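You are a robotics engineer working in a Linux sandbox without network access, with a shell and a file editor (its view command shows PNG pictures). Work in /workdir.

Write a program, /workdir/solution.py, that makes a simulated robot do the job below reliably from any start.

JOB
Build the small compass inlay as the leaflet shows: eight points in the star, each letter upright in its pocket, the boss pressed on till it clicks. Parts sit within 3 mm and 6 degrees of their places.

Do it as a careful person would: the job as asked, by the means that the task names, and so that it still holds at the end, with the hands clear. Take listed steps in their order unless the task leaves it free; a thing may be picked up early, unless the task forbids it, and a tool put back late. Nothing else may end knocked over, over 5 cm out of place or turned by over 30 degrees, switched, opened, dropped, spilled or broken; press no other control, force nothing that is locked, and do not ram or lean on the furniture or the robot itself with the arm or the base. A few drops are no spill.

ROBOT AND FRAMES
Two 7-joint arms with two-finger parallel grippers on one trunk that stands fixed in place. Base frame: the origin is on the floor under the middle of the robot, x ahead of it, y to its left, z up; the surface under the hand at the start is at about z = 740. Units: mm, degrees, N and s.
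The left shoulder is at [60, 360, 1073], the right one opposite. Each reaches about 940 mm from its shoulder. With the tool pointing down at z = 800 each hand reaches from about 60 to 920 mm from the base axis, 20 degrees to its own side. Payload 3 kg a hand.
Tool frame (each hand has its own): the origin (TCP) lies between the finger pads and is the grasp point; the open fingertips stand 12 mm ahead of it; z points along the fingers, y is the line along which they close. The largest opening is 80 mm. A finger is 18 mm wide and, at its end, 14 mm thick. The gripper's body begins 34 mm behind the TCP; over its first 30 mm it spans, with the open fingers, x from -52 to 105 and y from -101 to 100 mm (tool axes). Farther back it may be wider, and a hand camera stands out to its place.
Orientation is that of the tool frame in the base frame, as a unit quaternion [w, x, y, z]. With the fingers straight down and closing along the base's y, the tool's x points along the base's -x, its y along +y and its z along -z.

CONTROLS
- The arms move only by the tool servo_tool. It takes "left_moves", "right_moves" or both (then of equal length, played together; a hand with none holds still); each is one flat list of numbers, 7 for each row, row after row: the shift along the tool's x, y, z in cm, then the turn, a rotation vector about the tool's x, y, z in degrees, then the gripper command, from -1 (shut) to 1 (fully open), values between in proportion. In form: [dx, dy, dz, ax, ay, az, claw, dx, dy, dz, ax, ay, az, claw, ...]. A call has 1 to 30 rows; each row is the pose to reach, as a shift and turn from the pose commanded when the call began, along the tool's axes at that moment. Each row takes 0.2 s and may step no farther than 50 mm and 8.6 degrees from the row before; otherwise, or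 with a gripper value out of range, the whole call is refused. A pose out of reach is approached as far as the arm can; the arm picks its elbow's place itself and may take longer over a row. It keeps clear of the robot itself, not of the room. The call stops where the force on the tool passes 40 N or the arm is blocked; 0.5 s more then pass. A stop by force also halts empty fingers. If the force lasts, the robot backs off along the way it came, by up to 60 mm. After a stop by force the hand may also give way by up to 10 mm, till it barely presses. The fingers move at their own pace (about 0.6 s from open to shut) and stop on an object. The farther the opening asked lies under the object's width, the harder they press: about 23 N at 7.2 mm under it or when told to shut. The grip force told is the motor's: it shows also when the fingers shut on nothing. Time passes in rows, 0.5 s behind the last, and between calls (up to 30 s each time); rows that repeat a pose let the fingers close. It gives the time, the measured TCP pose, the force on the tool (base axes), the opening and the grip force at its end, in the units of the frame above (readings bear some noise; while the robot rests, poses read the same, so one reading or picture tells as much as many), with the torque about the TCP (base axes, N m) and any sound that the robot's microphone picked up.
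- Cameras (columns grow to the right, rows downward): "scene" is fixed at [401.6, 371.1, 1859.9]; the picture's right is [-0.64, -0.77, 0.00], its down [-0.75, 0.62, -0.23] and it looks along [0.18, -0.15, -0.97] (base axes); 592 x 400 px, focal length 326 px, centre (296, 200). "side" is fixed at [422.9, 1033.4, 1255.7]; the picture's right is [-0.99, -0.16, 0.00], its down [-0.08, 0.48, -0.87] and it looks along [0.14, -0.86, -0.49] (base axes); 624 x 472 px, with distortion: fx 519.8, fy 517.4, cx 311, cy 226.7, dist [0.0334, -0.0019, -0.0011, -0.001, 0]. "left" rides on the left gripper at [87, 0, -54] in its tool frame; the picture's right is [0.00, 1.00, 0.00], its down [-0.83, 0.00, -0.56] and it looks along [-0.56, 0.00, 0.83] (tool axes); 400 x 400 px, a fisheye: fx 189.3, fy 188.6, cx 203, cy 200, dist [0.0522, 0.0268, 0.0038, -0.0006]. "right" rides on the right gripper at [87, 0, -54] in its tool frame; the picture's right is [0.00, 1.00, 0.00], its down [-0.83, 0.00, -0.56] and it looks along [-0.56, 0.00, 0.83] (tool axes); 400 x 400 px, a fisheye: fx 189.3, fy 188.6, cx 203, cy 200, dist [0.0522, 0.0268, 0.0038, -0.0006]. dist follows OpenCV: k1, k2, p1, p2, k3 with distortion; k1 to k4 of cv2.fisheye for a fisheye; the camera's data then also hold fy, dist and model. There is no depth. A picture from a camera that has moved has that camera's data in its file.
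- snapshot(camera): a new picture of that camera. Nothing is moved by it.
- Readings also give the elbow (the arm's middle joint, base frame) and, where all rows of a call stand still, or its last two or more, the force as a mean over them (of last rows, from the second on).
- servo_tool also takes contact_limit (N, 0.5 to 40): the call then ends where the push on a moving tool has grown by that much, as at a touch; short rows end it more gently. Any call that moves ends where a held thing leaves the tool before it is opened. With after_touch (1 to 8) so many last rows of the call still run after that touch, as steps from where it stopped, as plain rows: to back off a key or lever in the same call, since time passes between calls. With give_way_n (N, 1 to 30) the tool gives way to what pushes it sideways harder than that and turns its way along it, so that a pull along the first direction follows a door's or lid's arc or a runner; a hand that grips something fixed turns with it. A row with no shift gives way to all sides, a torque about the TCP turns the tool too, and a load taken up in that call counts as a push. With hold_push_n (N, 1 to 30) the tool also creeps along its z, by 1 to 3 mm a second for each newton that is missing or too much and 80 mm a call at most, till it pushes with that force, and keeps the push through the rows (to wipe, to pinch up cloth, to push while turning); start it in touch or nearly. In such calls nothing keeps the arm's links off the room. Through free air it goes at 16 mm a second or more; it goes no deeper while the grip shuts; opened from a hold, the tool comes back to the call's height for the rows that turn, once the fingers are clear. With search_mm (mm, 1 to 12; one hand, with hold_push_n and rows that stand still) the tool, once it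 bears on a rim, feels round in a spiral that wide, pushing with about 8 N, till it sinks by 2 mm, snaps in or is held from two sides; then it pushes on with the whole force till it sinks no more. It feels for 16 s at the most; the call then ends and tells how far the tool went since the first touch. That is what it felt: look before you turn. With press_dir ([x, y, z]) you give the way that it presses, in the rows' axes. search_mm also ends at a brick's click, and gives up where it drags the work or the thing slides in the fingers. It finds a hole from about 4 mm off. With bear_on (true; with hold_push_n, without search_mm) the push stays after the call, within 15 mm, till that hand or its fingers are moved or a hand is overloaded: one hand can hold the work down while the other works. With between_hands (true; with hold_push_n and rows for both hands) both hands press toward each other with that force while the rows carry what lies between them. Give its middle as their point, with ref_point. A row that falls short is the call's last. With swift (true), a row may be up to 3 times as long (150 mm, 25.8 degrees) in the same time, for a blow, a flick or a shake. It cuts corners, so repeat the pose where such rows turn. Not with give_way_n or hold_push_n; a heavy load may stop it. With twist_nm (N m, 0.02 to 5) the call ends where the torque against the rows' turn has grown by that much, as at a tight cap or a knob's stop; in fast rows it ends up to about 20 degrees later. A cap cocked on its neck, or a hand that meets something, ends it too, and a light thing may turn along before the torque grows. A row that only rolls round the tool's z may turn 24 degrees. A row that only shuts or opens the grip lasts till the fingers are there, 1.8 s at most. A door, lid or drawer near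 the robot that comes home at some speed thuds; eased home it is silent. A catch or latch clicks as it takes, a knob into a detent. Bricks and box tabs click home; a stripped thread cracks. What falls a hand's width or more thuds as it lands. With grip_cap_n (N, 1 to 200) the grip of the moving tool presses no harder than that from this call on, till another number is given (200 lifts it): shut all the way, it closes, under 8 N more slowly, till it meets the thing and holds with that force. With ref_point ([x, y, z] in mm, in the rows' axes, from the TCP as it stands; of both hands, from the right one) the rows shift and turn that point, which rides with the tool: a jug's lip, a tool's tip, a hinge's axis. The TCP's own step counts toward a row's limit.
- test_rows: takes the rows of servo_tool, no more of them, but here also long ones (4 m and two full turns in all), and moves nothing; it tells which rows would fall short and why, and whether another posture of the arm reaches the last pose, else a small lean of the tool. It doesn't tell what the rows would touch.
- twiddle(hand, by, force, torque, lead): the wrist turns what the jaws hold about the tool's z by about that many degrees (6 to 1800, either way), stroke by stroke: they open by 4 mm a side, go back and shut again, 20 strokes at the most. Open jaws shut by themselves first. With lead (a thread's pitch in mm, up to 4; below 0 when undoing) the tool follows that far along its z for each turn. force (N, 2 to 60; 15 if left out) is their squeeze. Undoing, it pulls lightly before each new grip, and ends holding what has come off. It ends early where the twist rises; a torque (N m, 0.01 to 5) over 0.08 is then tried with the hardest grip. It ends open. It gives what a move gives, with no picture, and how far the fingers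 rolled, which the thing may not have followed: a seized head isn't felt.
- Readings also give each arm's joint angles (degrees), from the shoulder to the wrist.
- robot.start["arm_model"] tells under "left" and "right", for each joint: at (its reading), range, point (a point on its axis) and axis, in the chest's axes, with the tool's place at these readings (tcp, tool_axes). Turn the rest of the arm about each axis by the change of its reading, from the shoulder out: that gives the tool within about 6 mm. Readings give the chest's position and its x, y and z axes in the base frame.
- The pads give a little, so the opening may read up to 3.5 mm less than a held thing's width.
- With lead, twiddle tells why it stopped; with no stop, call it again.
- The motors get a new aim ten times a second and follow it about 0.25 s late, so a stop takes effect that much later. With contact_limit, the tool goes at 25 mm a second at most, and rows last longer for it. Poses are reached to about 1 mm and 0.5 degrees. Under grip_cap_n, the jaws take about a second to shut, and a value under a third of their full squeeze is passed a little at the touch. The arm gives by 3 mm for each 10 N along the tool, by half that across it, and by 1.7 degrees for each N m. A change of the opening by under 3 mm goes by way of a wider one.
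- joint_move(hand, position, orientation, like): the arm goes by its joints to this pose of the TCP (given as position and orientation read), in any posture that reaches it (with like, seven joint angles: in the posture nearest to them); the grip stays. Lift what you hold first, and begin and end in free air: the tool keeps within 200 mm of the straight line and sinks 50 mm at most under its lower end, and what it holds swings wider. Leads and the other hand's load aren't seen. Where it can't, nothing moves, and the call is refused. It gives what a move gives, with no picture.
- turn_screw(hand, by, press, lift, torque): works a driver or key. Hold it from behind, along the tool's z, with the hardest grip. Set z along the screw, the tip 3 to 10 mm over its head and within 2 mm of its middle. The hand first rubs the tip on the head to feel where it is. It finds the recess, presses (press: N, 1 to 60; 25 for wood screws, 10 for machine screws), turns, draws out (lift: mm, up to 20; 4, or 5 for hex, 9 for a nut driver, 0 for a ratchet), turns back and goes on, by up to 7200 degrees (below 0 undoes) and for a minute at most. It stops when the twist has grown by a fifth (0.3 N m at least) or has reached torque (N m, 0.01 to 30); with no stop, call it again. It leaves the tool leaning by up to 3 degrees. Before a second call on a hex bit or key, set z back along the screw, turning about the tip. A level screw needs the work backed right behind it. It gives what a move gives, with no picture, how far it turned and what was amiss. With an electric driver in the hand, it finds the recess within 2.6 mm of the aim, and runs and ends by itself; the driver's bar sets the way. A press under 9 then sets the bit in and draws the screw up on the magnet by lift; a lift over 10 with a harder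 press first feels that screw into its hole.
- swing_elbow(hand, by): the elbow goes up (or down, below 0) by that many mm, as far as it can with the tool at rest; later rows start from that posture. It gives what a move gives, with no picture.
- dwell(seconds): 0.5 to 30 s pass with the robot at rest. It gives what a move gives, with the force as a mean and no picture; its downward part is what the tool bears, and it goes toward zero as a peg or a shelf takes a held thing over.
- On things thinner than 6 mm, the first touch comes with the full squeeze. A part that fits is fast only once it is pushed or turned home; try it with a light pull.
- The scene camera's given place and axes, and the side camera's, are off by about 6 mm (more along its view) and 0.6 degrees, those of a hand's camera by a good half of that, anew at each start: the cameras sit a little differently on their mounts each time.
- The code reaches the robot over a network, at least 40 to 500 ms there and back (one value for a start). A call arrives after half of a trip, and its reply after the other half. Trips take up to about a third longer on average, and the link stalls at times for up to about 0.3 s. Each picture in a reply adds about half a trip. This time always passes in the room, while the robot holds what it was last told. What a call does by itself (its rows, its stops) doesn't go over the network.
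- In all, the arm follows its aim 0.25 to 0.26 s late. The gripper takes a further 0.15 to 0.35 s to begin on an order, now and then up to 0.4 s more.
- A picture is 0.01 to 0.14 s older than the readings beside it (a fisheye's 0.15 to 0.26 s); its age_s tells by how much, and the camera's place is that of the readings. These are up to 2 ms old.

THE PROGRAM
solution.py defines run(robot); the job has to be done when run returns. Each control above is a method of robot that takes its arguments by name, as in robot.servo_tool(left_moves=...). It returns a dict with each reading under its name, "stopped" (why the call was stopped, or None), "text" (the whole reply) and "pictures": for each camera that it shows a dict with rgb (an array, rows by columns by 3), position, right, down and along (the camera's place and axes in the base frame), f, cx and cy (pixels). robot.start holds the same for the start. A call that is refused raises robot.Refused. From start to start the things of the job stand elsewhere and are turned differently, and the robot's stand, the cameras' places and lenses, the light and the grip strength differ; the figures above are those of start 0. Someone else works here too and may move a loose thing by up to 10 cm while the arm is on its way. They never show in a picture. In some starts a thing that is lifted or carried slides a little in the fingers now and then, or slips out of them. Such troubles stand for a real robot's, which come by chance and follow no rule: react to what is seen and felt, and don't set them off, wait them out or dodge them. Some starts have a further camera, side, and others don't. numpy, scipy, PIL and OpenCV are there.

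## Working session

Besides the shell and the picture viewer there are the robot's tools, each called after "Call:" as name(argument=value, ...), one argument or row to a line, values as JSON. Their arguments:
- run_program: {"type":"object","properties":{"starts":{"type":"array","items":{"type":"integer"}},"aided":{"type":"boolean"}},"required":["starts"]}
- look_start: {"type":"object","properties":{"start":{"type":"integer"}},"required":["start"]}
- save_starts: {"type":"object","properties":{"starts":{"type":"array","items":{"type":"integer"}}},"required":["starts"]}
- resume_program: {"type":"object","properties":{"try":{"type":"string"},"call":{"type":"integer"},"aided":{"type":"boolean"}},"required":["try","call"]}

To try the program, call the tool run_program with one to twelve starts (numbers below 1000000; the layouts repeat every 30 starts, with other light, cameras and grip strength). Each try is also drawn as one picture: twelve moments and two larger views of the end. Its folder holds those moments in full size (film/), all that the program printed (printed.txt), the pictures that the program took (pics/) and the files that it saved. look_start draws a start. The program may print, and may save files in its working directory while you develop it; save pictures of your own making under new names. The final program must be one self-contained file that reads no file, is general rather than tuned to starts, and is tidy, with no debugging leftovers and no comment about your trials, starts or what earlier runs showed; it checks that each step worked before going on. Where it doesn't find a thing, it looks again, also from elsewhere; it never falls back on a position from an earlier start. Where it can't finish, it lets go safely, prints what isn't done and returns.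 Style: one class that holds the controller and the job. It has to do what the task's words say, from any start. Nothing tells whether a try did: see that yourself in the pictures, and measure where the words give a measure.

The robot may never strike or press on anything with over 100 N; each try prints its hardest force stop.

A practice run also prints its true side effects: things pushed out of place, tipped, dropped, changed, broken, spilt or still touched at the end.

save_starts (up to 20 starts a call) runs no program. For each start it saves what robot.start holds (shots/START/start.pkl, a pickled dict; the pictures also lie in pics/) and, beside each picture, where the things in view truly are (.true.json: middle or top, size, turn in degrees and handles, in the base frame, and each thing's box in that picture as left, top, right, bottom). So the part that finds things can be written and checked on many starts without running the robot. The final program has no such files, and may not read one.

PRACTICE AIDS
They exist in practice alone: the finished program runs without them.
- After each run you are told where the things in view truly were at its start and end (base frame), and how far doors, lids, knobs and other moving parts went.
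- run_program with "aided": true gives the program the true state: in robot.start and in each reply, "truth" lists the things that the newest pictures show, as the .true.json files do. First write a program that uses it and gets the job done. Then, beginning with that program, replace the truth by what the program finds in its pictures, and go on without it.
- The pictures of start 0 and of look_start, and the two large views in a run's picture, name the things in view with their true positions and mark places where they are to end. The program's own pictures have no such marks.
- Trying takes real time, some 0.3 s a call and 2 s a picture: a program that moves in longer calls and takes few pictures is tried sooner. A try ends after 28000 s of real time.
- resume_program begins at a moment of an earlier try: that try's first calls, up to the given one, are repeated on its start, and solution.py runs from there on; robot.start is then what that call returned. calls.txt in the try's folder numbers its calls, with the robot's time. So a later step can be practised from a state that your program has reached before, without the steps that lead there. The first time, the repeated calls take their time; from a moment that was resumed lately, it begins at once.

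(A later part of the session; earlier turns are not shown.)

```bash
cd /workdir && cat src/40*.py src/45*.py src/50*.py
```

```text
    # ------------------------------------------------------------------ moving

    def posture(self, hand, pose):
        """At a tool pose: how far the wrist is from the shoulder, the last joint is wound and the wrist is bent down."""
        along, back = pose[:3, 2], -pose[:3, 0]
        wrist = flange = pose[:3, 3] - HAND_LENGTH * along - self.shoulder[hand]
        for _ in range(4):
            span = norm(wrist)
            cosine = (FOREARM ** 2 + span ** 2 - UPPER_ARM ** 2) / (2 * FOREARM * span)
            slope = np.degrees(np.arcsin(wrist[2] / span) - np.arccos(np.clip(cosine, -1, 1))) - FOREARM_BEND
            forearm, _, upper_side = (turn("z", np.degrees(np.arctan2(wrist[1], wrist[0]))) @ turn("y", min(-slope, 78))).T
            offset = forearm - (forearm @ along) * along
            offset /= norm(offset)
            wrist = flange - WRIST_OFFSET * offset
        roll = np.degrees(np.arctan2(np.cross(back, offset) @ along, back @ offset))
        return norm(wrist), wrap(SIDE[hand] * roll + 45) - 45, -np.degrees(np.arcsin(upper_side @ along))

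    def wound_yaw(self, hand, pose):
        """The tool's yaw, counted so that a change of it never passes the last joint's stop."""
        middle = self.bearing(hand, pose) - 45 * SIDE[hand]
        return middle + wrap(yaw_of(pose) - middle)

    def between(self, hand, start, goal, step):
        yaws = [self.wound_yaw(hand, pose) for pose in (start, goal)]
        first, last = (turn("z", -yaw) @ pose[:3, :3] for yaw, pose in zip(yaws, (start, goal)))
        lean, shift = rotvec(last @ first.T), goal[:3, 3] - start[:3, 3]
        count = int(np.ceil(max(norm(shift) / step, np.hypot(yaws[1] - yaws[0], norm(lean)) / 7.5, 1)))
        return [frame(start[:3, 3] + t * shift, turn("z", yaws[0] + t * (yaws[1] - yaws[0])) @ rotation(t * lean) @ first)
                for t in np.arange(1, count + 1) / count]

    def move(self, hand, *goals, step=45.0, rest=0, opening=None, **options):
        """Moves through the goals and tells whether the tool got there; raises if a held part gets away."""
        if opening is not None:
            self.opening[hand] = opening
        path = [self.aim[hand]]
        for goal in goals:
            path += self.between(hand, path[-1], goal, step)
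        path = path[1:] + path[-1:] * rest
        while path:
            start = self.aim[hand]
            size = 30 if all(norm(rotvec(inv(start) @ pose)) < 165 for pose in path[:30]) else 21
            leg, path = path[:size], path[size:]
            rows = [float(value) for row in inv(start) @ np.array(leg)
                    for value in (*row[:3, 3] / 10, *rotvec(row), self.opening[hand] / 40 - 1)]
            self.reading = self.robot.servo_tool(**{hand + "_moves": rows}, **options)
            now = self.pose(hand)
            miss, twist = now[:3, 3] - leg[-1][:3, 3], rotvec(now @ inv(leg[-1]))
            arrived = not self.reading["stopped"] and norm(miss) < 8 and norm(twist) < 2.5
            trust = 0.3 if apart(start, now) < 60 else 0.8
            self.aim[hand] = now
            if arrived and "hold_push_n" not in options:
                self.aim[hand] = frame(leg[-1][:3, 3] + trust * miss, rotation(0.3 * twist) @ leg[-1][:3, :3])
            self.clicked |= "snap" in (self.reading.get("heard") or "")
            if self.held and hand == self.hand and self.reading[hand + "_width"] < GRIP_WIDTH[self.held.kind] - 8:
                kind, self.held = self.held.kind, None
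                self.landings.append(now)
                raise RuntimeError(f"the {kind} part left the fingers")
            if not arrived:
                return False
        return True

    def fail(self, hand, pose, why):
        """Gives up the present attempt; later plans shy away from this pose."""
        self.failures.append((hand, pose))
        raise RuntimeError(why)

    def settle(self, hand, goal, within=0.8):
        for _ in range(3):
            if not self.move(hand, goal, step=15, rest=1):
                self.fail(hand, goal, "the hand was held up")
            if norm((self.pose(hand) - goal)[:3, 3]) < within:
                break

    def touch(self, hand, goal, force=3.0, step=1.5):
        """Creeps towards the goal and tells whether something stopped the tool."""
        self.move(hand, goal, step=step, contact_limit=force)
        return bool(self.reading["stopped"])

    def approach(self, hand, goal):
        if self.touch(hand, goal, 4.0, 3.0):
            self.fail(hand, goal, "the hand met something on its way down")
        self.settle(hand, goal)

    def push(self, hand, force, way=(0, 0, 0), **options):
        down = self.aim[hand][:3, :3].T @ -UP
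        self.move(hand, shifted(self.aim[hand], way), step=4, rest=3, hold_push_n=force, press_dir=down.tolist(), **options)

    def distance(self, hand, pose):
        return norm(pose[:2, 3] - self.shoulder[hand][:2])

    def bearing(self, hand, pose):
        x, y = pose[:2, 3] - self.shoulder[hand][:2]
        return np.degrees(np.arctan2(y, x))

    def inwards(self, hand, pose, distance):
        """The pose drawn this far towards the hand's shoulder."""
        return shifted(pose, -distance * heading(self.bearing(hand, pose)))

    def travel(self, hand, goal, opening=None):
        """Takes a hand to the goal, with the other one parked; where the arm binds, it starts afresh from its rest."""
        if hand != self.hand:
            self.park(self.hand)
        self.hand = hand
        if not self.route(hand, goal, opening) or self.wound_up(hand):
            self.park(hand)
            if not self.route(hand, goal, opening):
                self.fail(hand, goal, "the hand did not get through")

    def wound_up(self, hand):
        """Whether the shoulder has turned round towards its stop, as it may when the elbow passes over it."""
        swing, pitch = self.reading[hand + "_joint angles"][:2]
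        return abs(swing) > (110 if pitch < 0 else 160)

    def raised(self, pose):
        """The pose at a height at which the fingers and what they hold pass over everything."""
        return at_height(pose, max(pose[2, 3], self.table + 80 + 25 * bool(self.held and self.held.askew)))

    def route(self, hand, goal, opening):
        """Goes to the goal above all parts, drawing back where the straight way would overreach or graze the leaflet."""
        start, end = self.raised(self.aim[hand]), self.raised(goal)

        def way(backs):
            return [start, self.inwards(hand, start, backs[0]), self.inwards(hand, end, backs[1]), end]

        def trouble(backs):
            poses = [pose for pair in itertools.pairwise(way(backs)) for pose in self.between(hand, *pair, 40)]
            span = max(self.posture(hand, pose)[0] for pose in poses)
            return max(span - LONGEST_SPAN + 4, 0) + self.crowding(*poses) + sum(backs) / 100

        backs = (0, 0) if trouble((0, 0)) == 0 else min(itertools.product((0, 50, 120), repeat=2), key=trouble)
        stops = [pose for before, pose in itertools.pairwise([self.aim[hand], *way(backs), goal]) if not np.allclose(before, pose)]
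        return self.move(hand, *stops, step=25 if self.held else 45, rest=4, opening=opening)

    def park(self, hand):
        """Takes the hand up, back and aside; going there by the joints also brings back the arm's usual posture."""
        now, rest = self.aim[hand], tool([380, 480 * SIDE[hand], self.table + 280])
        back = self.inwards(hand, now, max(self.distance(hand, now) - 560, 0))
        self.move(hand, self.raised(now), at_height(back, rest[2, 3]))
        if self.pose(hand)[2, 3] < rest[2, 3] - 60:
            raise RuntimeError(f"the {hand} hand does not come up")
        try:
            self.reading = self.robot.joint_move(hand=hand, position=rest[:3, 3].tolist(), orientation=[0, 0, 1, 0], like=REST_JOINTS)
            self.aim[hand] = self.pose(hand)
        except self.robot.Refused:
            self.move(hand, rest)

    def overlook(self, hand, spot, height, yaw=0.0, lean=0.0):
        """A picture from above a pose, or from as near to it as is easy; the yaw counts from the arm's direction."""
        pose = tool([*spot[:2, 3], self.table + height], self.bearing(hand, spot) + yaw * SIDE[hand], lean)
        pose = self.inwards(hand, pose, self.distance(hand, spot) - np.clip(self.distance(hand, spot), 340, 760))
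        pose = self.inwards(hand, pose, 1.7 * self.crowding(pose))
        self.travel(hand, pose, None if self.held else 80)
        return self.look(hand)

    def hand_for(self, pose):
        """The hand at work, unless it is empty and the other one is much nearer."""
        return self.hand if self.held else min(HANDS, key=lambda hand: self.distance(hand, pose) - 100 * (hand == self.hand))

    # ------------------------------------------------------------------ planning

    def leaflet_gap(self, points):
        """How far each point is from the leaflet and the space behind it."""
        x, y, z = np.moveaxis(carry(inv(self.leaflet), points), -1, 0)
        before = z * np.cos(np.radians(LEAFLET_SLOPE)) - y * np.sin(np.radians(LEAFLET_SLOPE))
        return np.max([before, abs(x) - LEAFLET_WIDTH / 2, z - LEAFLET_HEIGHT], axis=0)

    def crowding(self, *poses):
        """By how much the hand comes too near the leaflet at these tool poses."""
        if self.leaflet is None:
            return 0.0
        return max(25 - min(self.leaflet_gap(carry(pose, HAND_SHELL)).min() for pose in poses), 0)

    def obstacles(self, spot, without=None):
        """Outline, inverse level pose and top height of each thing on the table near a pose."""
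        things = [(part.kind, part.pose) for part in self.loose if part is not without]
        things += [(place.kind, self.panel @ place.pose) for place in self.seated.values()]
        near = [(OUTLINE[kind], pose, carry(pose, corners(kind))[:, 2].max()) for kind, pose in things if apart(pose, spot) < 190]
        near += [(OUTLINE["panel"], self.panel, self.panel[2, 3]), (OUTLINE["peg"], self.panel, self.panel[2, 3] + PEG_TOP)]
        return [(outline, inv(levelled(pose)), top) for outline, pose, top in near]

    def headroom(self, points, obstacles, margin):
        """How far each of these points can sink before it meets something."""
        ground = np.full(len(points), self.table)
        for outline, inverse, top in obstacles:
            ground = np.where(outside(outline, carry(inverse, points)) < margin, np.maximum(ground, top), ground)
        return points[:, 2] - ground

    def strain(self, hand, pose):
        """How unwelcome a tool pose is: near the arm's limits or the leaflet, or like one that has failed."""
        span, roll, bend = self.posture(hand, pose)
        if span > LONGEST_SPAN or abs(roll + 45) > WIDEST_ROLL:
            return np.inf
        failed = sum(other == hand and apart(pose, bad) < 45 and norm(rotvec(inv(bad) @ pose)) < 15 for other, bad in self.failures)
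        return ((max(span - 695, 0, 270 - span) / 11) ** 2 + max(abs(roll + 45) - 110, 0) / 30 + max(12 - bend, 0) / 5
                + failed + self.crowding(pose) / 2)

    def grips(self, kind, pose, drop, without=None):
        """Cost and greatest depth of each grip (hand, yaw, lean) on a part at a pose, or this far above it."""
        face, obstacles, ways = upper_face(kind, pose), self.obstacles(pose, without), {}
        for hand, yaw, lean in itertools.product(HANDS, GRIP_YAWS[kind], LEANS):
            on_top = face @ grip_pose(yaw, lean, 0)
            cost = self.strain(hand, shifted(on_top, -GRIP_DEPTH * UP)) + (lean / 25) ** 2
            if cost < np.inf:
                tips = fingertips(on_top, GRIP_WIDTH[kind] + FINGER_ROOM * (1 + (drop < 0)))
                depth = min(self.headroom(tips, obstacles, 2.0).min() + drop, GRIP_DEPTH)
                shell = self.headroom(carry(on_top, HAND_SHELL), obstacles, 8.0).min() - depth + max(drop, 0)
                ways[hand, yaw, lean] = (cost + max(4 - shell, 0) / 2, depth)
        return ways

    @staticmethod
    def pair(taking, leaving):
        """The cheapest Grip that serves at both ends of a carry, with its cost."""
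        best = (np.inf, None)
        for key in sorted(taking.keys() & leaving.keys()):
            (first, depth), (second, other) = taking[key], leaving[key]
            bite = min(depth, other) - 9 * np.sin(np.radians(abs(key[2])))
            cost = first + second + 0.15 * max(10 - bite, 0) + 2 * max(5.5 - bite, 0)
            if cost < best[0]:
                best = (cost, Grip(*key, max(min(depth, other), 5.0)))
        return best

    def seats(self, place):
        """The turns in which a part is right in this place, each with its grips."""
        turns = [place._replace(pose=place.pose @ level([0, 0, 0], yaw)) for yaw in range(0, 360, max(PERIOD[place.kind], 90))]
        return [(turned, self.grips(place.kind, self.panel @ turned.pose, ENTRY[place.kind][2])) for turned in turns]

    def rests(self, kind, near, without=None):
        """Poses on bare table round the panel at which a part can be set down, near a pose and handy for both arms."""
        reach, free = np.abs(OUTLINE[kind]).max(), []
        spots = self.panel[:2, 3] + np.vstack([circle(205 + reach, 20), circle(265 + reach, 20, 9)])
        for x, y in spots[(spots[:, 0] > 420) & (spots[:, 0] < 800) & (abs(spots[:, 1]) < 440)]:
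            spot = level([x, y, self.table + THICKNESS[kind]], 0)
            around = carry(spot, lift(np.vstack([circle(radius, 16) for radius in (5, 25, reach + 15)]), 0))
            if (self.leaflet_gap(around).min() > 50 and all(apart(spot, bad) > 45 for _, bad in self.failures[-5:])
                    and self.headroom(around, self.obstacles(spot, without), 8.0).min() > THICKNESS[kind] - 1):
                free.append(spot)
        free.sort(key=lambda spot: apart(spot, near) + 3 * max(0, *(self.distance(hand, spot) - 740 for hand in HANDS)))
        return [spot @ level([0, 0, 0], yaw) for spot in free[:4] for yaw in range(0, 360, 45)]

    def plan_direct(self, parts, seats):
        """The cheapest carry of one of these parts to a place: cost, part, Grip and place."""
        plans = [(np.inf, None, None, None)]
        for part in parts:
            taking = self.grips(part.kind, part.pose, -2.5, part)
            for place, leaving in seats:
                cost, grip = self.pair(taking, leaving) if place.kind == part.kind else (np.inf, None)
                if grip:
                    cost += apart(part.pose, self.panel @ place.pose) / 1000 + 0.3 * (grip.hand != self.hand)
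                    plans.append((cost, part, grip, place))
        return min(plans, key=lambda plan: plan[0])

    def plan_relay(self, part, seats):
        """The cheapest way to a place by a rest on the table: cost of both carries, part, first Grip and rest."""
        taking, plans = self.grips(part.kind, part.pose, -2.5, part), [(np.inf, None, None, None)]
        for rest in self.rests(part.kind, part.pose, part):
            first, grip = self.pair(taking, self.grips(part.kind, rest, 0, part))
            again = self.grips(part.kind, rest, -2.5, part)
            second = min((self.pair(again, leaving)[0] for place, leaving in seats if place.kind == part.kind), default=0)
            plans.append((first + second + 2 + apart(part.pose, rest) / 1000, part, grip, rest))
        return min(plans, key=lambda plan: plan[0])

    # ------------------------------------------------------------------ taking bearings

    def scan_room(self):
        """Finds the panel and the leaflet roughly, with both arms out of the scene camera's way."""
        for hand in HANDS:
            self.park(hand)
        views = [self.look(camera) for camera in ("scene", *HANDS)]
        self.panel = self.face_north(views[:1], self.spot_panel(views[:1], self.table + PANEL_HEIGHT)[0])
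        self.leaflet = self.spot_leaflet(views)[1]

    def feel_table(self, hand):
        """Learns the table's height from a touch on the panel's ring."""
        spots = [self.panel @ level([x, y, FINGERTIP], 0) for x, y in circle(POCKET_RADIUS, 4, 45)]
        spot = min(spots, key=lambda spot: self.distance(hand, spot))
        contact = tool(spot[:3, 3], self.bearing(hand, spot))
        self.travel(hand, shifted(contact, 25 * UP), 0)
        if self.touch(hand, shifted(contact, -15 * UP)):
            self.push(hand, 3)
            self.table = self.pose(hand)[2, 3] - FINGERTIP - PANEL_HEIGHT
            self.panel = at_height(self.panel, self.table + PANEL_HEIGHT)

    def calibrate(self, hand):
        """Learns from views of the panel where it lies and where the hand's camera sits."""
        for _ in range(5):
            views = [self.overlook(hand, self.panel, 160)]
            rough, score = self.spot_panel(views, self.table + PANEL_HEIGHT)
            if score < 0.4:
                self.scan_room()
                continue
            self.panel = rough
            if hand == HANDS[0]:
                self.feel_table(hand)
            middle = self.inwards(hand, self.panel, max(self.distance(hand, self.panel) - 720, 0))
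            views += [self.overlook(hand, shifted(middle, (x, y * SIDE[hand], 0)), *stance) for x, y, *stance in CALIBRATION]
            self.panel, misfit = self.fit_mount(hand, views, self.face_north(views, self.panel))
            if misfit < 0.6:
                return
            self.mount[hand] = self.nominal_mount[hand]
        raise RuntimeError(f"the {hand} camera got no steady view of the panel")

    def track_panel(self, view, guess):
        """Takes the panel's pose from a picture, if that shows it near the guess."""
        covers = [(place.kind, guess @ place.pose) for place in self.seated.values()]
        covers += [(self.held.kind, view["tool"] @ self.held.pose)] if self.held else []
        bare = self.without(view, [carry(pose, corners(kind)) for kind, pose in covers])
        pose, support = self.fit([bare], EDGES["panel"], guess, LEVEL, COARSE)
        found = support > 0.6 and abs(pose - guess)[2, 3] < 3 and len(self.visible_edges(bare, EDGES["panel"], pose)) > 60
        if found:
            view["panel"], self.panel = pose, at_height(levelled(pose), self.table + PANEL_HEIGHT)
        return found

    def find_panel(self):
        """Looks for the panel from above, from one side after another; returns the picture that shows it."""
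        for yaw in (0, -60, 40, -120):
            view = self.overlook(self.hand_for(self.panel), self.panel, 110 if self.held else 160, yaw)
            rough, score = self.spot_panel([view], self.table + PANEL_HEIGHT)
            if self.track_panel(view, self.panel) or self.track_panel(view, self.face_north([view], rough)):
                return view
            if score > 0.4:
                self.panel = self.face_north([view], rough)
            elif not self.held:
                self.scan_room()
        raise RuntimeError("the panel is not to be seen")

    def revisit(self, before):
        """A new picture of the panel from the stance of an earlier one, with a map of what has changed."""
        self.travel(before["hand"], self.panel @ inv(levelled(at_height(before["panel"], self.panel[2, 3]))) @ before["tool"], 80)
        view = self.look(before["hand"])
        if not self.track_panel(view, self.panel):
            raise RuntimeError("the panel has moved")
        return dict(view, change=self.changes(before, view))

    def search(self, where):
        """Looks from several sides at what lies near a pose, till no part is missing."""
        for stances in SEARCHES:
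            views = [self.overlook(self.hand_for(where), where, *stance) for stance in stances]
            if not any(self.track_panel(view, self.panel) for view in views):
                self.find_panel()
            self.forget_gone(views)
            if apart(where, self.panel) < 280:
                self.inspect(PLACES)
                views += [self.revisit(view) for view in self.album if self.incomplete()]
            self.find_fallen(views, where)
            self.take_stock(views)
            if not self.incomplete():
                return

    def survey(self):
        """Looks over the table on both sides of the panel, more closely each time, till no part is missing."""
        for height, yaw, xs, ys in SURVEYS:
            if self.incomplete():
                views = [self.overlook(hand, level([x, self.panel[1, 3] + SIDE[hand] * y, 0], 0), height, yaw)
                         for hand in sorted(HANDS, key=lambda hand: hand != self.hand) for y in ys for x in xs]
                self.forget_gone(views)
                self.take_stock(views)
        if self.incomplete() and self.landings:
            self.search(self.landings[-1])

    def measure(self, views, place):
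        """The part that lies in or nearly in a place, if the pictures show one there."""
        found = []
        for rise, slack in itertools.product((0, 5, 10), (LEVEL, FREE)):
            part = self.sighting(views, place.kind, shifted(self.panel @ place.pose, rise * UP), slack, COARSE[2:], TOP_EDGES)
            if part.doubt < 0.9 and slack == LEVEL and self.lies_in(part, place, 4) and abs(part.pose[2, 3] - (self.panel @ place.pose)[2, 3]) < 2.5:
                return part
            found.append(part)
        part = min(found, key=lambda part: part.doubt)
        return part if part.doubt < 0.9 and self.lies_in(part, place, 12) else None
```

```bash
cd /workdir && cat src/60*.py
```

```text
    # ------------------------------------------------------------------ handling parts

    def forget(self, part):
        self.loose = [other for other in self.loose if other is not part]

    def pick(self, part, grip):
        hand, kind, relative, askew = grip.hand, part.kind, grip_pose(*grip[1:]), not self.on_table(part)
        self.travel(hand, shifted(upper_face(kind, part.pose) @ relative @ frame(-20 * UP), 30 * UP), GRIP_WIDTH[kind] + 2 * FINGER_ROOM)
        self.forget(part)
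        slack = FREE if tilt_of(part.pose) > 0.5 else FLAT
        part = self.sighting([self.look(hand)] + part.views * askew, kind, part.pose, slack, COARSE[1:])
        if part.doubt > 0.9 and (part.support < 0.75 or part.doubt > 1.5):
            raise RuntimeError(f"the {kind} part is not where it was seen")
        goal = upper_face(kind, part.pose) @ relative
        self.approach(hand, shifted(goal, (grip.depth + 3 + 10 * askew) * UP))
        if not self.touch(hand, goal, 4.0, 2.0):
            self.settle(hand, goal)
        elif (self.pose(hand) - goal)[2, 3] > askew * (grip.depth - 4):
            self.fail(hand, goal, f"a finger met something beside the {kind} part")
        self.move(hand, self.aim[hand], rest=5, opening=0)
        if not -2.5 < self.reading[hand + "_width"] - GRIP_WIDTH[kind] < 2.5 + 8 * askew:
            self.fail(hand, goal, f"the fingers missed the {kind} part")
        in_hand = inv(self.pose(hand)) @ part.pose
        in_hand[1, 3] = 0
        if not askew:
            view = self.look(hand)
            pose, support = self.fit([view], EDGES[kind], view["tool"] @ in_hand, FLAT, COARSE[2:])
            if support < 0.5:
                self.fail(hand, goal, f"the {kind} part does not sit in the fingers as meant")
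            in_hand = inv(view["tool"]) @ pose
        self.held = SimpleNamespace(kind=kind, pose=in_hand, grip=grip, askew=askew)

    def track_held(self, view):
        """Follows the held part if the picture shows that it has slid in the fingers."""
        edges, before = EDGES[self.held.kind], view["tool"] @ self.held.pose
        pose, support = self.fit([view], edges, before, FLAT, FINE)
        if support < 0.6 or apart(pose, before) > 1.3 or abs(yaw_of(inv(before) @ pose)) > 2:
            guesses = [view["tool"] @ frame([0, 0, sink], turn("y", tilt)) @ self.held.pose for sink in (0, 4) for tilt in (0, -8, 8)]
            pose, support = max((self.fit([view], edges, guess, HELD, COARSE[2:], self.held.pose[:3, :3]) for guess in guesses),
                                key=lambda fit: fit[1])
        if support < 0.5:
            raise RuntimeError(f"the {self.held.kind} part has slid in the fingers")
        self.held.pose = inv(view["tool"]) @ pose

    def let_go(self):
        """Opens the fingers just enough, and rises."""
        hand, self.held = self.hand, None
        opening = np.clip(self.reading[hand + "_width"] + FINGER_ROOM, self.opening[hand], 80)
        self.move(hand, self.aim[hand], rest=4, opening=opening)
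        self.move(hand, self.raised(self.aim[hand]), step=12)

    def set_down(self, rest):
        kind, goal = self.held.kind, rest @ grip_pose(*self.held.grip[1:])
        self.travel(self.hand, self.raised(goal))
        self.touch(self.hand, shifted(goal, -6 * UP), 3.0, 2.0)
        if (self.pose(self.hand) - goal)[2, 3] > 8 + 20 * self.held.askew:
            self.fail(self.hand, rest, f"something is in the way of setting the {kind} part down")
        self.let_go()
        self.loose.append(SimpleNamespace(kind=kind, pose=rest, views=[]))
        self.landings.append(rest)

    def put_away(self):
        """Sets the held part down on the nearest free spot that this grip can reach."""
        grip, now = self.held.grip, self.aim[self.hand]

        def cost(rest):
            ways = self.grips(self.held.kind, rest, 0)
            return ways.get(grip[:3], (np.inf,))[0] + norm(rotvec(inv(now) @ rest @ grip_pose(*grip[1:]))) / 200

        rest = min(self.rests(self.held.kind, now), key=cost, default=None)
        if rest is None:
            raise RuntimeError(f"there is no free spot for the {self.held.kind} part")
        self.set_down(rest)

    def turn_over(self):
        """Passes the held part to the other hand, which takes it from the opposite side, fingertips to fingertips."""
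        held, taker, thickness = self.held, OTHER[self.hand], THICKNESS[self.held.kind]
        offer = tool([500, 0, self.table + 150], 90 * SIDE[self.hand], 90)
        facing = frame((2 * FINGERTIP + TIP_GAP) * UP, turn("x", 180))
        self.travel(self.hand, offer)
        self.settle(self.hand, offer)
        try:
            if self.route(taker, offer @ facing @ frame(-50 * UP), GRIP_WIDTH[held.kind] + 2 * FINGER_ROOM):
                self.settle(taker, offer @ facing @ frame(-20 * UP))
                self.touch(taker, offer @ facing)
                self.move(taker, self.aim[taker], rest=5, opening=0)
            if abs(self.reading[taker + "_width"] - GRIP_WIDTH[held.kind]) > 3:
                raise RuntimeError(f"the {taker} hand got no hold of the {held.kind} part")
            self.hand, held.pose = taker, facing @ held.pose
            held.grip = Grip(taker, (180 - held.grip.yaw) % 360, 0, thickness - held.grip.depth - TIP_GAP)
        finally:
            free = OTHER[self.hand]
            self.move(free, self.aim[free], rest=4, opening=80)
            self.move(free, self.aim[free] @ frame(-80 * UP), step=10)
            self.park(free)

    def insert(self, place):
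        """Brings the held part into its place; the first touch tells whether it has gone in or stands on a rim."""
        hand, (outwards, entry, _) = self.hand, ENTRY[place.kind]

        def tool_at(y, z):
            return self.panel @ place.pose @ level([0, y, z], 0) @ inv(self.held.pose)

        def is_in():
            return self.clicked if place.kind == "boss" else (self.pose(hand) - tool_at(0, 0))[2, 3] < RECESS - 2.2

        for _ in range(5):
            if self.strain(hand, tool_at(0, 0)) == np.inf:
                raise RuntimeError(f"the place of the {place.name} is out of reach with this grip")
            self.travel(hand, self.raised(tool_at(0, 0)))
            view = self.look(hand)
            self.track_held(view)
            if not self.track_panel(view, self.panel):
                self.find_panel()
                continue
            self.approach(hand, tool_at(outwards, entry + 3))
            self.touch(hand, tool_at(outwards, 2.5))
            for _ in range(2):
                if not is_in():
                    self.push(hand, 20 if place.kind == "boss" else 8, search_mm=4)
            if is_in() and place.kind == "cream":
                self.touch(hand, tool_at(3, 2.5), 2.0, 1.0)
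            if is_in() and self.track_panel(self.look(hand), self.panel):
                return self.let_go()
        self.fail(hand, tool_at(0, 0), f"the {place.name} did not go in")

    def drag(self, spot, way, force, without=None, square=False):
        """Lays the shut fingertips on a spot, upright and square to the way if asked, and draws what lies there along."""
        spot = level(spot[:3, 3], azimuth(way) if square else self.bearing(self.hand_for(spot), spot))
        ways = self.grips("boss", spot, GRIP_DEPTH, without)
        keys = [key for key in ways if not square or key[1:] in ((0, 0), (180, 0))]
        if not keys:
            raise RuntimeError("a part lies out of reach")
        hand, yaw, lean = min(keys, key=lambda key: ways[key][0] + self.distance(key[0], spot) / 1000)
        contact = spot @ grip_pose(yaw, lean, 0)
        self.travel(hand, shifted(contact, 25 * UP), 0)
        self.approach(hand, shifted(contact, 6 * UP))
        if self.touch(hand, shifted(contact, -4 * UP)):
            self.push(hand, force)
            self.push(hand, force, way)
        self.move(hand, shifted(self.aim[hand], 25 * UP), step=10)

    def topple(self, part):
        """Rolls a part that stands on its side over by its far top edge, onto its back if there is room for that."""
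        half, obstacles = THICKNESS[part.kind] / 2, self.obstacles(part.pose, part)
        ridge = np.r_[carry(part.pose, -half * UP)[:2], carry(part.pose, corners(part.kind))[:, 2].max()]
        back = -heading(azimuth(part.pose[:3, 2]))
        way = max((back, -back), key=lambda way: round(self.headroom(ridge + np.outer((25, 45), way), obstacles, 14.0).min()))
        self.drag(frame(ridge + (half + EDGE_AT) * way), ROLL * way, FORCE, part, square=True)

    def draw_clear(self, part):
        """Draws a part that is hard to grip to a freer spot within easy reach."""
        face, obstacles = upper_face(part.kind, part.pose), self.obstacles(part.pose, part)

        def merit(way):
            lane = face[:3, 3] + np.linspace(0.3, 1, 4)[:, None] * way
            gaps = np.min([outside(outline, carry(inverse, lane)) for outline, inverse, _ in obstacles] + [self.leaflet_gap(lane)], axis=0)
            distance = min(self.distance(hand, shifted(face, way)) for hand in HANDS)
            return np.minimum(gaps, 60).mean() - max(distance - 770, 420 - distance, 0) / 2 - norm(way) / 20

        self.drag(face, max(lift(np.vstack([circle(50, 16), circle(100, 16)]), 0), key=merit), 4, part)
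        self.forget(part)
        self.search(self.aim[self.hand])
        if any(apart(face, other.pose) < 10 for other in self.loose):
            self.fail(self.hand, face, f"the {part.kind} part did not follow the finger")

    def draw_panel(self, place):
        """Draws the panel a little towards the arm that is nearer to a place out of reach."""
        hand = min(HANDS, key=lambda hand: self.distance(hand, self.panel @ place.pose))
        spots = [self.panel @ level([x, y, 0], 0) for x, y in circle(POCKET_RADIUS, 4, 45)]
        self.drag(min(spots, key=lambda spot: self.distance(hand, spot)), -25 * heading(self.bearing(hand, self.panel)), 25)
        self.find_panel()

    # ------------------------------------------------------------------ the job

    def inspect(self, places):
        """Looks at these places from two sides and presses home what lies nearly right; returns the pictures."""
        for attempt, yaws in enumerate(((0, -90), (-130, -40), (30, -60))):
            views = [self.overlook(self.hand_for(self.panel), self.panel, 150, yaw) for yaw in yaws]
            if not all(self.track_panel(view, self.panel) for view in views):
                raise RuntimeError("the panel has moved")
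            doubtful = []
            for place, part in [(place, self.measure(views, place)) for place in places]:
                if part and self.lies_in(part, place, SNUG if attempt < 2 else TOLERANCE) and (place.kind != "boss" or self.clicked):
                    self.seated[place.name] = place
                elif attempt < 2 and (self.press_home(part, place) if part else place.name in self.seated):
                    doubtful.append(place)
                else:
                    self.seated.pop(place.name, None)
                    self.adopt([part] if part else [])
            if not doubtful:
                return views
            places = doubtful

    def press_home(self, part, place):
        """Presses on a part and draws it into its place, if it lies nearly enough right for that."""
        offset = inv(self.panel @ place.pose) @ part.pose
        if norm(offset[:2, 3]) > (TOLERANCE if place.kind == "boss" else 8) or abs(wrap(yaw_of(offset), PERIOD[part.kind])) > 6:
            return False
        if place.kind == "boss":
            self.drag(shifted(part.pose, DOME * UP), np.zeros(3), 30)
        else:
            self.drag(part.pose, (self.panel @ place.pose - part.pose)[:3, 3] * (1, 1, 0), 6)
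        return True

    def recover(self):
        """Empties the hand, and finds out afresh how everything lies near it."""
        if self.held:
            self.find_panel()
            self.put_away()
        else:
            self.let_go()
        where = self.aim[self.hand]
        self.loose = [part for part in self.loose if self.on_table(part) and apart(part.pose, where) > 30]
        self.search(where)

    def fetch(self, parts, seats):
        """Picks up the handiest of these parts and returns its place; or else shifts one to where it is easier to take."""
        plan = self.plan_direct(parts, seats)
        if plan[0] > 4:
            plan = min([plan] + [self.plan_relay(part, seats) for part in parts], key=lambda plan: plan[0])
        cost, part, grip, goal = plan
        if cost > 7 and (awkward := [part for part in parts if self.needs_drawing(part, cost)]):
            return self.draw_clear(awkward[0])
        if cost == np.inf:
            raise RuntimeError(f"there is no way to bring the {parts[0].kind} part to its place")
        self.pick(part, grip)
        return goal if isinstance(goal, Place) else self.set_down(goal)

    def rescue(self, part):
        """Brings a part that has fallen badly one step nearer to lying face up on the table."""
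        depth = THICKNESS[part.kind] / 2 - 1.5
        upright = {key: way for key, way in self.grips(part.kind, part.pose, -2.5, part).items() if key[2] == 0 and way[1] >= depth}
        cost, grip = self.pair(upright, upright)
        if tilt_of(part.pose) > 45:
            self.topple(part)
        elif part.pose[2, 2] < -0.995 and cost < 6:
            self.pick(part, grip._replace(depth=depth))
            self.turn_over()
        else:
            self.fetch([part], [])
        self.recover()

    def advance(self, step):
        """Does the next useful thing for a step of the leaflet."""
        places = [place for place in step if place.name not in self.seated]
        kinds = {place.kind for place in places}
        if not any(part.kind in kinds for part in self.loose):
            self.survey()
        if strays := [part for part in self.loose if not self.on_table(part)]:
            return self.rescue(strays[0])
        parts = [part for part in self.loose if part.kind in kinds]
        if not parts:
            raise RuntimeError(f"no {places[0].kind} part is to be seen")
        seats = [seat for place in places for seat in self.seats(place)]
        if not any(cost < 6 for _, ways in seats for cost, _ in ways.values()):
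            return self.draw_panel(places[0])
        if place := self.fetch(parts, seats):
            self.insert(place)
            self.seated[place.name] = place
            meant = list(self.seated.values())
            views = self.inspect([place] if len(places) > 1 else meant)
            if len(self.seated) < len(meant):
                raise RuntimeError(f"not all lies right after the {place.name}")
            if not self.incomplete():
                self.album = views

    def needs_drawing(self, part, cost):
        """Whether a part lies so badly that it is better drawn aside first; a finger has little hold on the boss's dome."""
        taking = self.grips(part.kind, part.pose, -2.5, part)
        hopeless = part.kind == "boss" or any(apart(part.pose, bad) < 1e-6 for _, bad in self.failures)
        return cost == np.inf if hopeless else self.pair(taking, taking)[0] > 5

    def open_step(self):
        return next((step for step in STEPS if any(place.name not in self.seated for place in step)), None)

    def get_ready(self):
        self.scan_room()
        for hand in HANDS:
            self.calibrate(hand)
        self.album = self.inspect([])

    def build(self):
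        troubles, unsure, most, idle = (RuntimeError, self.robot.Refused), False, 0, 0
        while idle < PATIENCE and (unsure or self.open_step()):
            try:
                if not self.album:
                    self.get_ready()
                elif unsure:
                    self.recover()
                else:
                    self.advance(self.open_step())
                unsure = False
            except troubles as trouble:
                print(f"Looking again: {trouble}.")
                unsure = True
            most, idle = (len(self.seated), 0) if len(self.seated) > most else (most, idle + 1)
        for action in [self.put_away] * bool(self.held) + [self.let_go, lambda: self.park(self.hand)]:
            with contextlib.suppress(*troubles):
                action()
        missing = [place.name for place in PLACES if place.name not in self.seated]
        print(f"Not in place: {', '.join(missing)}." if missing else "The compass is built.")


def run(robot):
    CompassInlay(robot).build()
```

```bash
cd /workdir && cat ex11.py; echo ------; cat ex10.py; echo -----; cat ex9.py; echo ----; cat devlog.py; echo; cat runs/022_start68/notes.txt | tail -30
```

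```text
EDGE_AT, ROLL, FORCE = 4.5, 26, 3
def _init(self, robot):
    self.robot = robot; self.__dict__.update(pickle.load(open('/workdir/' + STATE, 'rb'))); self.album = []
    self.reading = robot.dwell(seconds=0.5)
def _build(self):
    global EDGE_AT, ROLL, FORCE
    def find():
        where = self.aim[self.hand]; self.landings.append(where); self.loose = [p for p in self.loose if p.kind != KIND or apart(p.pose, where) > 150]; n = len(self.loose)
        views = [self.overlook(self.hand, where, *s) for s in SEARCHES[0]]
        self.find_fallen(views, where)
        return self.loose[n]
    def stand(part):
        ways = {k: v for k, v in self.grips(KIND, part.pose, -2.5, part).items() if k[2] == 40}
        def goal(k): return at_height(upper_face(KIND, part.pose) @ grip_pose(k[1], -28, 12), self.table + 45)
        k = min(ways, key=lambda k: ways[k][0] + self.strain(k[0], goal(k)) + 20 * (ways[k][1] < 11))
        self.pick(part, Grip(*k, 13)); self.move(k[0], shifted(self.aim[k[0]], 25 * UP), goal(k), step=10, rest=2)
        self.touch(k[0], shifted(goal(k), -30 * UP)); self.let_go()
    def shove(part, speed, rise, under, past):
        ridge = np.r_[carry(part.pose, -10 * UP)[:2], carry(part.pose, corners(KIND))[:, 2].max() - under]; way = -heading(azimuth(part.pose[:3, 2]))
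        obstacles = self.obstacles(part.pose, part)
        way = max((way, -way), key=lambda way: round(self.headroom(ridge + np.outer((-45, 25, 45), way), obstacles, 14.0).min()))
        spot = level(ridge - 39 * way - 20 * rise * UP, azimuth(way)); ways = self.grips('boss', spot, 12, part)
        hand, yaw, lean = min((k for k in ways if k[1:] in ((0, 0), (180, 0))), key=lambda k: ways[k][0])
        contact = spot @ grip_pose(yaw, lean, 0)
        self.travel(hand, shifted(contact, 25 * UP), 0); self.approach(hand, contact)
        self.move(hand, shifted(contact, (20 + past) * (way + rise * UP)), step=speed / 5 + 0.01, rest=2); self.move(hand, shifted(self.aim[hand], 30 * UP))
    part = find()
    for v in VARIANTS:
        for _ in range(2):
            if tilt_of(part.pose) < 45: stand(part); part = find()
        before = part.pose
        if v[0] == 'roll': EDGE_AT, ROLL, FORCE = v[1:]; self.topple(part)
        else: shove(part, *v[1:])
        part = find(); print(v, f'{apart(before, part.pose):.0f} zz {part.pose[2, 2]:.1f}')
Logged.__init__, Logged.build = _init, _build
STATE, KIND = 'st103.pkl', 'E'
VARIANTS = [('roll', 1, 26, 3), ('roll', -2, 26, 3), ('shove', 60, 0.2, 5, 22), ('shove', 110, 0.2, 5, 22), ('shove', 220, 0.2, 5, 22), ('shove', 110, 0, 3, 22)]
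------

EDGE_AT, ROLL, FORCE = 4.5, 26, 3
def _build(self):
    self.scan_room()
    for hand in HANDS: self.calibrate(hand)
    self.survey()
    rng = np.random.default_rng(int(self.robot.start['left_position'][0] * 10))
    def find(kind):
        where = self.aim[self.hand]; self.landings.append(where); n = len(self.loose)
        views = [self.overlook(self.hand, where, *s) for s in SEARCHES[0]]
        self.find_fallen(views, where)
        return next((p for p in self.loose[n:] if p.kind == kind), None)
    drops = 0
    for kind in ('E', 'cream', 'N', 'orange', 'S', 'cream', 'W'):
        part = min((p for p in self.loose if p.kind == kind), key=lambda p: apart(p.pose, self.panel))
        try:
            for _ in range(4):
                if drops > 13: return
                ways = {k: v for k, v in self.grips(part.kind, part.pose, -2.5, part).items() if k[2] == 0}
                cost, grip = self.pair(ways, ways)
                if cost > 6: break
                spots = []
                for side in range(8):
                    for along in (-35, 35):
                        spot = self.panel @ level([0, 0, 0], 45 * side) @ level([160 + rng.uniform(1, 8), along, 0], rng.choice([0, 180]) + rng.normal(0, 12))
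                        goal = at_height(spot @ grip_pose(*grip[1:]), self.table + 74); land = spot @ frame([60 * np.sign((inv(spot) @ self.panel)[0, 3]) * -1, 0, 0])
                        if self.strain(grip.hand, goal) < 1 and land[0, 3] < 740 and all(apart(land, u.pose) > 95 for u in self.loose if u is not part): spots.append((spot, goal))
                if not spots: break
                self.pick(part, grip); drops += 1
                spot, goal = spots[rng.integers(len(spots))]
                self.travel(grip.hand, goal); self.held = None
                self.move(grip.hand, goal, rest=5, opening=80)
                part = find(kind)
                if part and tilt_of(part.pose) > 45:
                    for _ in range(3):
                        self.topple(part); self.forget(part); part = find(kind)
                        if not part or tilt_of(part.pose) < 45: break
                    break
                if not part: break
        except RuntimeError as e:
            print(e)
            if self.held: self.put_away()
            else: self.let_go()
Logged.build = _build
-----

_insert = Logged.insert
def _dropping(self, place):
    if not hasattr(Logged, 'rng'): Logged.rng = np.random.default_rng(int(self.robot.start['left_position'][0] * 10)); Logged.done = set()
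    rng = Logged.rng; Logged.current = place
    if len(self.seated) not in Logged.done:
        Logged.done.add(len(self.seated))
        if rng.random() < CHANCE:
            hand = self.hand; start = self.raised(self.aim[hand]); end = self.raised(self.panel @ place.pose @ inv(self.held.pose))
            path = self.between(hand, start, end, 3)
            gap = np.array([outside(OUTLINE['panel'], carry(inv(self.panel), (p @ self.held.pose)[:3, 3])) for p in path])
            mode = rng.choice(MODES)
            pick = np.flatnonzero((gap > -3) & (gap < 10) if mode == 'edge' else gap < -10)
            if len(pick):
                goal = path[rng.choice(pick)]
                self.travel(hand, goal); self.note('dropped', self.held.kind, mode, (goal @ self.held.pose)[:3, 3]); self.held = None; self.landings.append(goal)
                self.move(hand, goal, rest=5, opening=80)
                raise RuntimeError('D')
    return _insert(self, place)
Logged.insert = _dropping
CHANCE, MODES, PATIENCE = 0.9, ['edge', 'panel', 'panel'], 8
_build, _survey = Logged.build, Logged.survey
def _b(self):
    for _ in range(3):
        _build(self)
        step = self.open_step()
        if not step: return
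        place = next((p for p in step if p.name == Logged.current.name and p.name not in self.seated), None) or next(p for p in step if p.name not in self.seated)
        step.remove(place); PLACES.remove(place); self.loose = list(filter(self.on_table, self.loose)); self.note('!! GAVE UP', place.name)
        self.album = self.inspect([]); self.landings = []
def _s(self):
    if self.landings and getattr(self, 'surveyed', 0): raise SystemError
    self.surveyed = 1; _survey(self)
def _a(self, step, _advance=Logged.advance):
    try: _advance(self, step)
    except SystemError:
        place = next(p for p in step if p.name not in self.seated and self.lacking(p.kind))
        step.remove(place); PLACES.remove(place); self.note('!! LOST', place.name); self.album = self.inspect([])
Logged.build, Logged.survey, Logged.advance = _b, _s, _a
----


import pickle, time, copy, traceback
np.set_printoptions(suppress=True, precision=1, linewidth=200)
_Base = CompassInlay
class Logged(_Base):
    log, notes, cases, calls = [], [], [], 0
    def note(self, *a):
        self.notes.append(f"[{self.calls} {self.reading.get('clock', 0):.0f}s p{len(self.log)}] " + ' '.join(str(x) for x in a))
    def state(self):
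        s = {k: v for k, v in self.__dict__.items() if k not in ('robot', 'reading', 'calls', 'album')}
        s['seated'] = {k: tuple(v) for k, v in s['seated'].items()}
        if s['held']: s['held'] = SimpleNamespace(**dict(vars(s['held']), grip=tuple(s['held'].grip)))
        s['loose'] = [SimpleNamespace(**dict(vars(p), views=[])) for p in s['loose']]
        return copy.deepcopy(s)
    def look(self, camera):
        r = self.robot.snapshot(camera=camera); p = r['pictures'][camera]; self.calls += 1
        tag = '/'.join(f.name for f in traceback.extract_stack()[:-1] if hasattr(_Base, f.name) and f.name not in ('build', 'advance', 'overlook'))
        self.log.append((tag, camera, p, {k: v for k, v in self.reading.items() if k not in ('pictures', 'text')}, r.get('truth'), self.state(), self.calls))
        return dict(self.prepare(camera, p), index=len(self.log) - 1)
    def move(self, hand, *goals, **o):
        try: ok = super().move(hand, *goals, **o)
        finally:
            r = self.reading
            if 'hold_push_n' in o or 'contact_limit' in o or r['stopped'] or r.get('heard'):
                self.note('    mv', {k: v for k, v in o.items() if k in ('contact_limit', 'hold_push_n', 'search_mm')}, 'miss', (self.pose(hand) - goals[-1])[:3, 3], 'F', r[hand + '_force'], 'w', r[hand + '_width'], (r['stopped'] or '').split('): ')[-1][:60], r.get('heard') or '')
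        if not ok and not r['stopped'] and 'hold_push_n' not in o: self.note('    SHORT', (self.pose(hand) - goals[-1])[:3, 3], rotvec(self.pose(hand) @ inv(goals[-1])), self.posture(hand, goals[-1]), r[hand + '_joint angles'])
        return ok
    def fit_mount(self, hand, views, panel):
        p, m = super().fit_mount(hand, views, panel); D = inv(self.nominal_mount[hand]) @ self.mount[hand]
        self.note('cal', hand, p[:3, 3], f'{yaw_of(p):.2f} misfit {m:.2f}', D[:3, 3], rotvec(D), f'table {self.table:.2f}'); return p, m
    def track_panel(self, view, guess):
        old = self.panel; ok = super().track_panel(view, guess); d = inv(old) @ self.panel
        if not ok or norm(d[:2, 3]) > 1 or abs(yaw_of(d)) > .5: self.note('   panel', ok, d[:2, 3], f'{yaw_of(d):.1f} s{self.sup:.2f}')
        return ok
    def fit(self, *a):
        p, self.sup = super().fit(*a); return p, self.sup
    def track_held(self, view):
        old = self.held.pose
        try: super().track_held(view)
        finally: self.note('   held', (self.held.pose - old)[:3, 3], rotvec(self.held.pose @ inv(old)), f's{self.sup:.2f}')
    def adopt(self, found):
        before = list(self.loose); super().adopt(found)
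        if found: self.note('stock', ' '.join(f"{p.kind[0]}({p.pose[0,3]:.0f},{p.pose[1,3]:.0f}{'' if self.on_table(p) else ' z%.0f t%.0f' % (p.pose[2,3], np.degrees(np.arccos(np.clip(p.pose[2,2], -1, 1))))} {p.doubt:.2f})" for p in self.loose if not any(p is q for q in before)), 'lacking', [k for k in KINDS if self.lacking(k)])
    def measure(self, views, place):
        p = super().measure(views, place)
        if p: d = inv(self.panel @ place.pose) @ p.pose; self.note('   meas', place.name, d[:3, 3], rotvec(d), f'{p.doubt:.2f}', '' if self.lies_in(p, place, SNUG) else 'AMISS')
        elif place.name in self.seated: self.note('   meas', place.name, 'NONE')
        return p
    def pick(self, part, grip):
        self.note('PICK', part.kind, part.pose[:3, 3], tuple(grip[:3]), f'{grip.depth:.1f}'); super().pick(part, grip)
        self.note('   got', (inv(self.held.pose) - grip_pose(*grip[1:]))[:3, 3], rotvec(self.held.pose @ grip_pose(*grip[1:])), f's{self.sup:.2f}', self.reading[grip.hand + '_width'])
    def insert(self, place): self.note(' INSERT', place.name); super().insert(place)
    def set_down(self, rest): self.note(' SET DOWN', rest[:3, 3]); super().set_down(rest)
    def drag(self, spot, way, force, *a, **k): self.note(' DRAG', spot[:3, 3], way, force); super().drag(spot, way, force, *a, **k)
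    def find_fallen(self, views, near):
        if self.incomplete():
            self.cases.append(([v['index'] for v in views], [v['index'] for v in self.album], near, self.state()))
            self.note('CASE', len(self.cases) - 1, self.cases[-1][:2], [(t['name'][:7], t['centre'], t['tilt']) for t in {str(t['centre']): t for v in views for t in self.log[v['index']][4] or [] if t['name'].split()[-1] in ('point', 'tile', 'boss') and (t['tilt'] > 3 or t['centre'][2] not in (750, 765))}.values()])
        super().find_fallen(views, near)
    def explain(self, views, kind, lump):
        p = super().explain(views, kind, lump); self.note('   lump', kind, len(lump) * 4, carry(p.pose, corners(kind)).mean(0), f't{np.degrees(np.arccos(np.clip(p.pose[2,2], -1, 1))):.0f} s{p.support:.2f} d{p.doubt:.2f}'); return p
    def topple(self, part): self.note(' TOPPLE', part.kind, part.pose[:3, 3], part.pose[2, :3]); super().topple(part)
    def turn_over(self): self.note(' TURN OVER'); super().turn_over()
    def park(self, hand):
        j = self.reading[hand + '_joint angles']; super().park(hand); r = self.reading
        if abs(j[0]) > 100 or r['stopped'] or abs(r[hand + '_joint angles'][2]) > 25: self.note(' PARK', hand, j, '->', r[hand + '_joint angles'], r['stopped'])
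class Counting:
    def __init__(self, robot): self.r = robot
    def __getattr__(self, name): return getattr(self.r, name)
    def servo_tool(self, **k): self.c.calls += 1; return self.r.servo_tool(**k)
    def joint_move(self, **k):
        self.c.calls += 1
        try: return self.r.joint_move(**k)
        except self.r.Refused as e: self.c.note('REFUSED', e); raise
_print = print
def run(robot):
    global print
    r = Counting(robot); c = r.c = Logged(r); short = []
    def print(*a): c.note('!!', *a); short.append(' '.join(map(str, a)).replace('Looking again: ', ''))
    try: c.build()
    except Exception: c.note(traceback.format_exc()); short.append(traceback.format_exc()[-400:])
    finally:
        open('notes.txt', 'w').write('\n'.join(c.notes) + '\n'); _print(' | '.join(short)[-400:])
        pickle.dump(c.cases, open('cases.pkl', 'wb'))
        for l in c.log: l[2]['rgb'] = cv2.imencode('.png', l[2]['rgb'])[1]
        for i in range(0, len(c.log), 120): pickle.dump(c.log[i:i + 120], open(f'log{i // 120}.pkl', 'wb'))

[28 334s p6]    lump E 1172 [486.1  44.8 751.1] t0 s0.91 d0.21
[28 334s p6] stock E(486,45 0.21) lacking []
[28 334s p6] !! ('roll', -2, 26, 3) 18 zz 1.0
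[28 334s p6] PICK E [486.1  44.8 760. ] ('left', 270, 40) 13.0
[31 350s p7]     mv {'contact_limit': 4.0} miss [-0.1  0.5  0.2] F [-0.4, 0.3, -0.1] w 44.8  
[33 354s p7]     mv {'contact_limit': 4.0} miss [ 0.2  0.6 -0. ] F [0.1, 0.2, -0.2] w 44.8  
[36 357s p8]    got [-0.3 -0.   0.3] [-0.3 -0.2  0.1] s0.82 31.4
[38 364s p8]     mv {'contact_limit': 3.0} miss [ 0.2 -0.3 12.6] F [0.2, -0.1, 2.1] w 31.4 the force on the tool changed by as much as was asked; the c 
[44 377s p10] CASE 3 ([8, 9], []) [('east le', [488.0, 47.0, 756.0], 90)]
[44 377s p10]    lump E 764 [255.8  59.8 760.7] t170 s0.18 d2.44
[44 377s p10]    lump E 840 [488.4  47.9 755.8] t90 s0.92 d0.14
[44 377s p10] stock E(493,56 z756 t90 0.14) lacking []
[46 398s p10]     mv {'contact_limit': 4.0} miss [0.5 0.4 2.2] F [0.0, 0.9, -0.2] w 0.0 the force on the tool changed by as much as was asked; the c 
[46 398s p10] Traceback (most recent call last):
  File "solution.py", line 1484, in run
    try: c.build()
         ~~~~~~~^^
  File "solution.py", line 1524, in _build
    else: shove(part, *v[1:])
          ~~~~~^^^^^^^^^^^^^^
  File "solution.py", line 1516, in shove
    self.travel(hand, shifted(contact, 25 * UP), 0); self.approach(hand, contact)
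                                                     ~~~~~~~~~~~~~^^^^^^^^^^^^^^^
  File "solution.py", line 808, in approach
    self.fail(hand, goal, "the hand met something on its way down")
    ~~~~~~~~~^^^^^^^^^^^^^^^^^^^^^^^^^^^^^^^^^^^^^^^^^^^^^^^^^^^^^^
  File "solution.py", line 792, in fail
    raise RuntimeError(why)
RuntimeError: the hand met something on its way down
```

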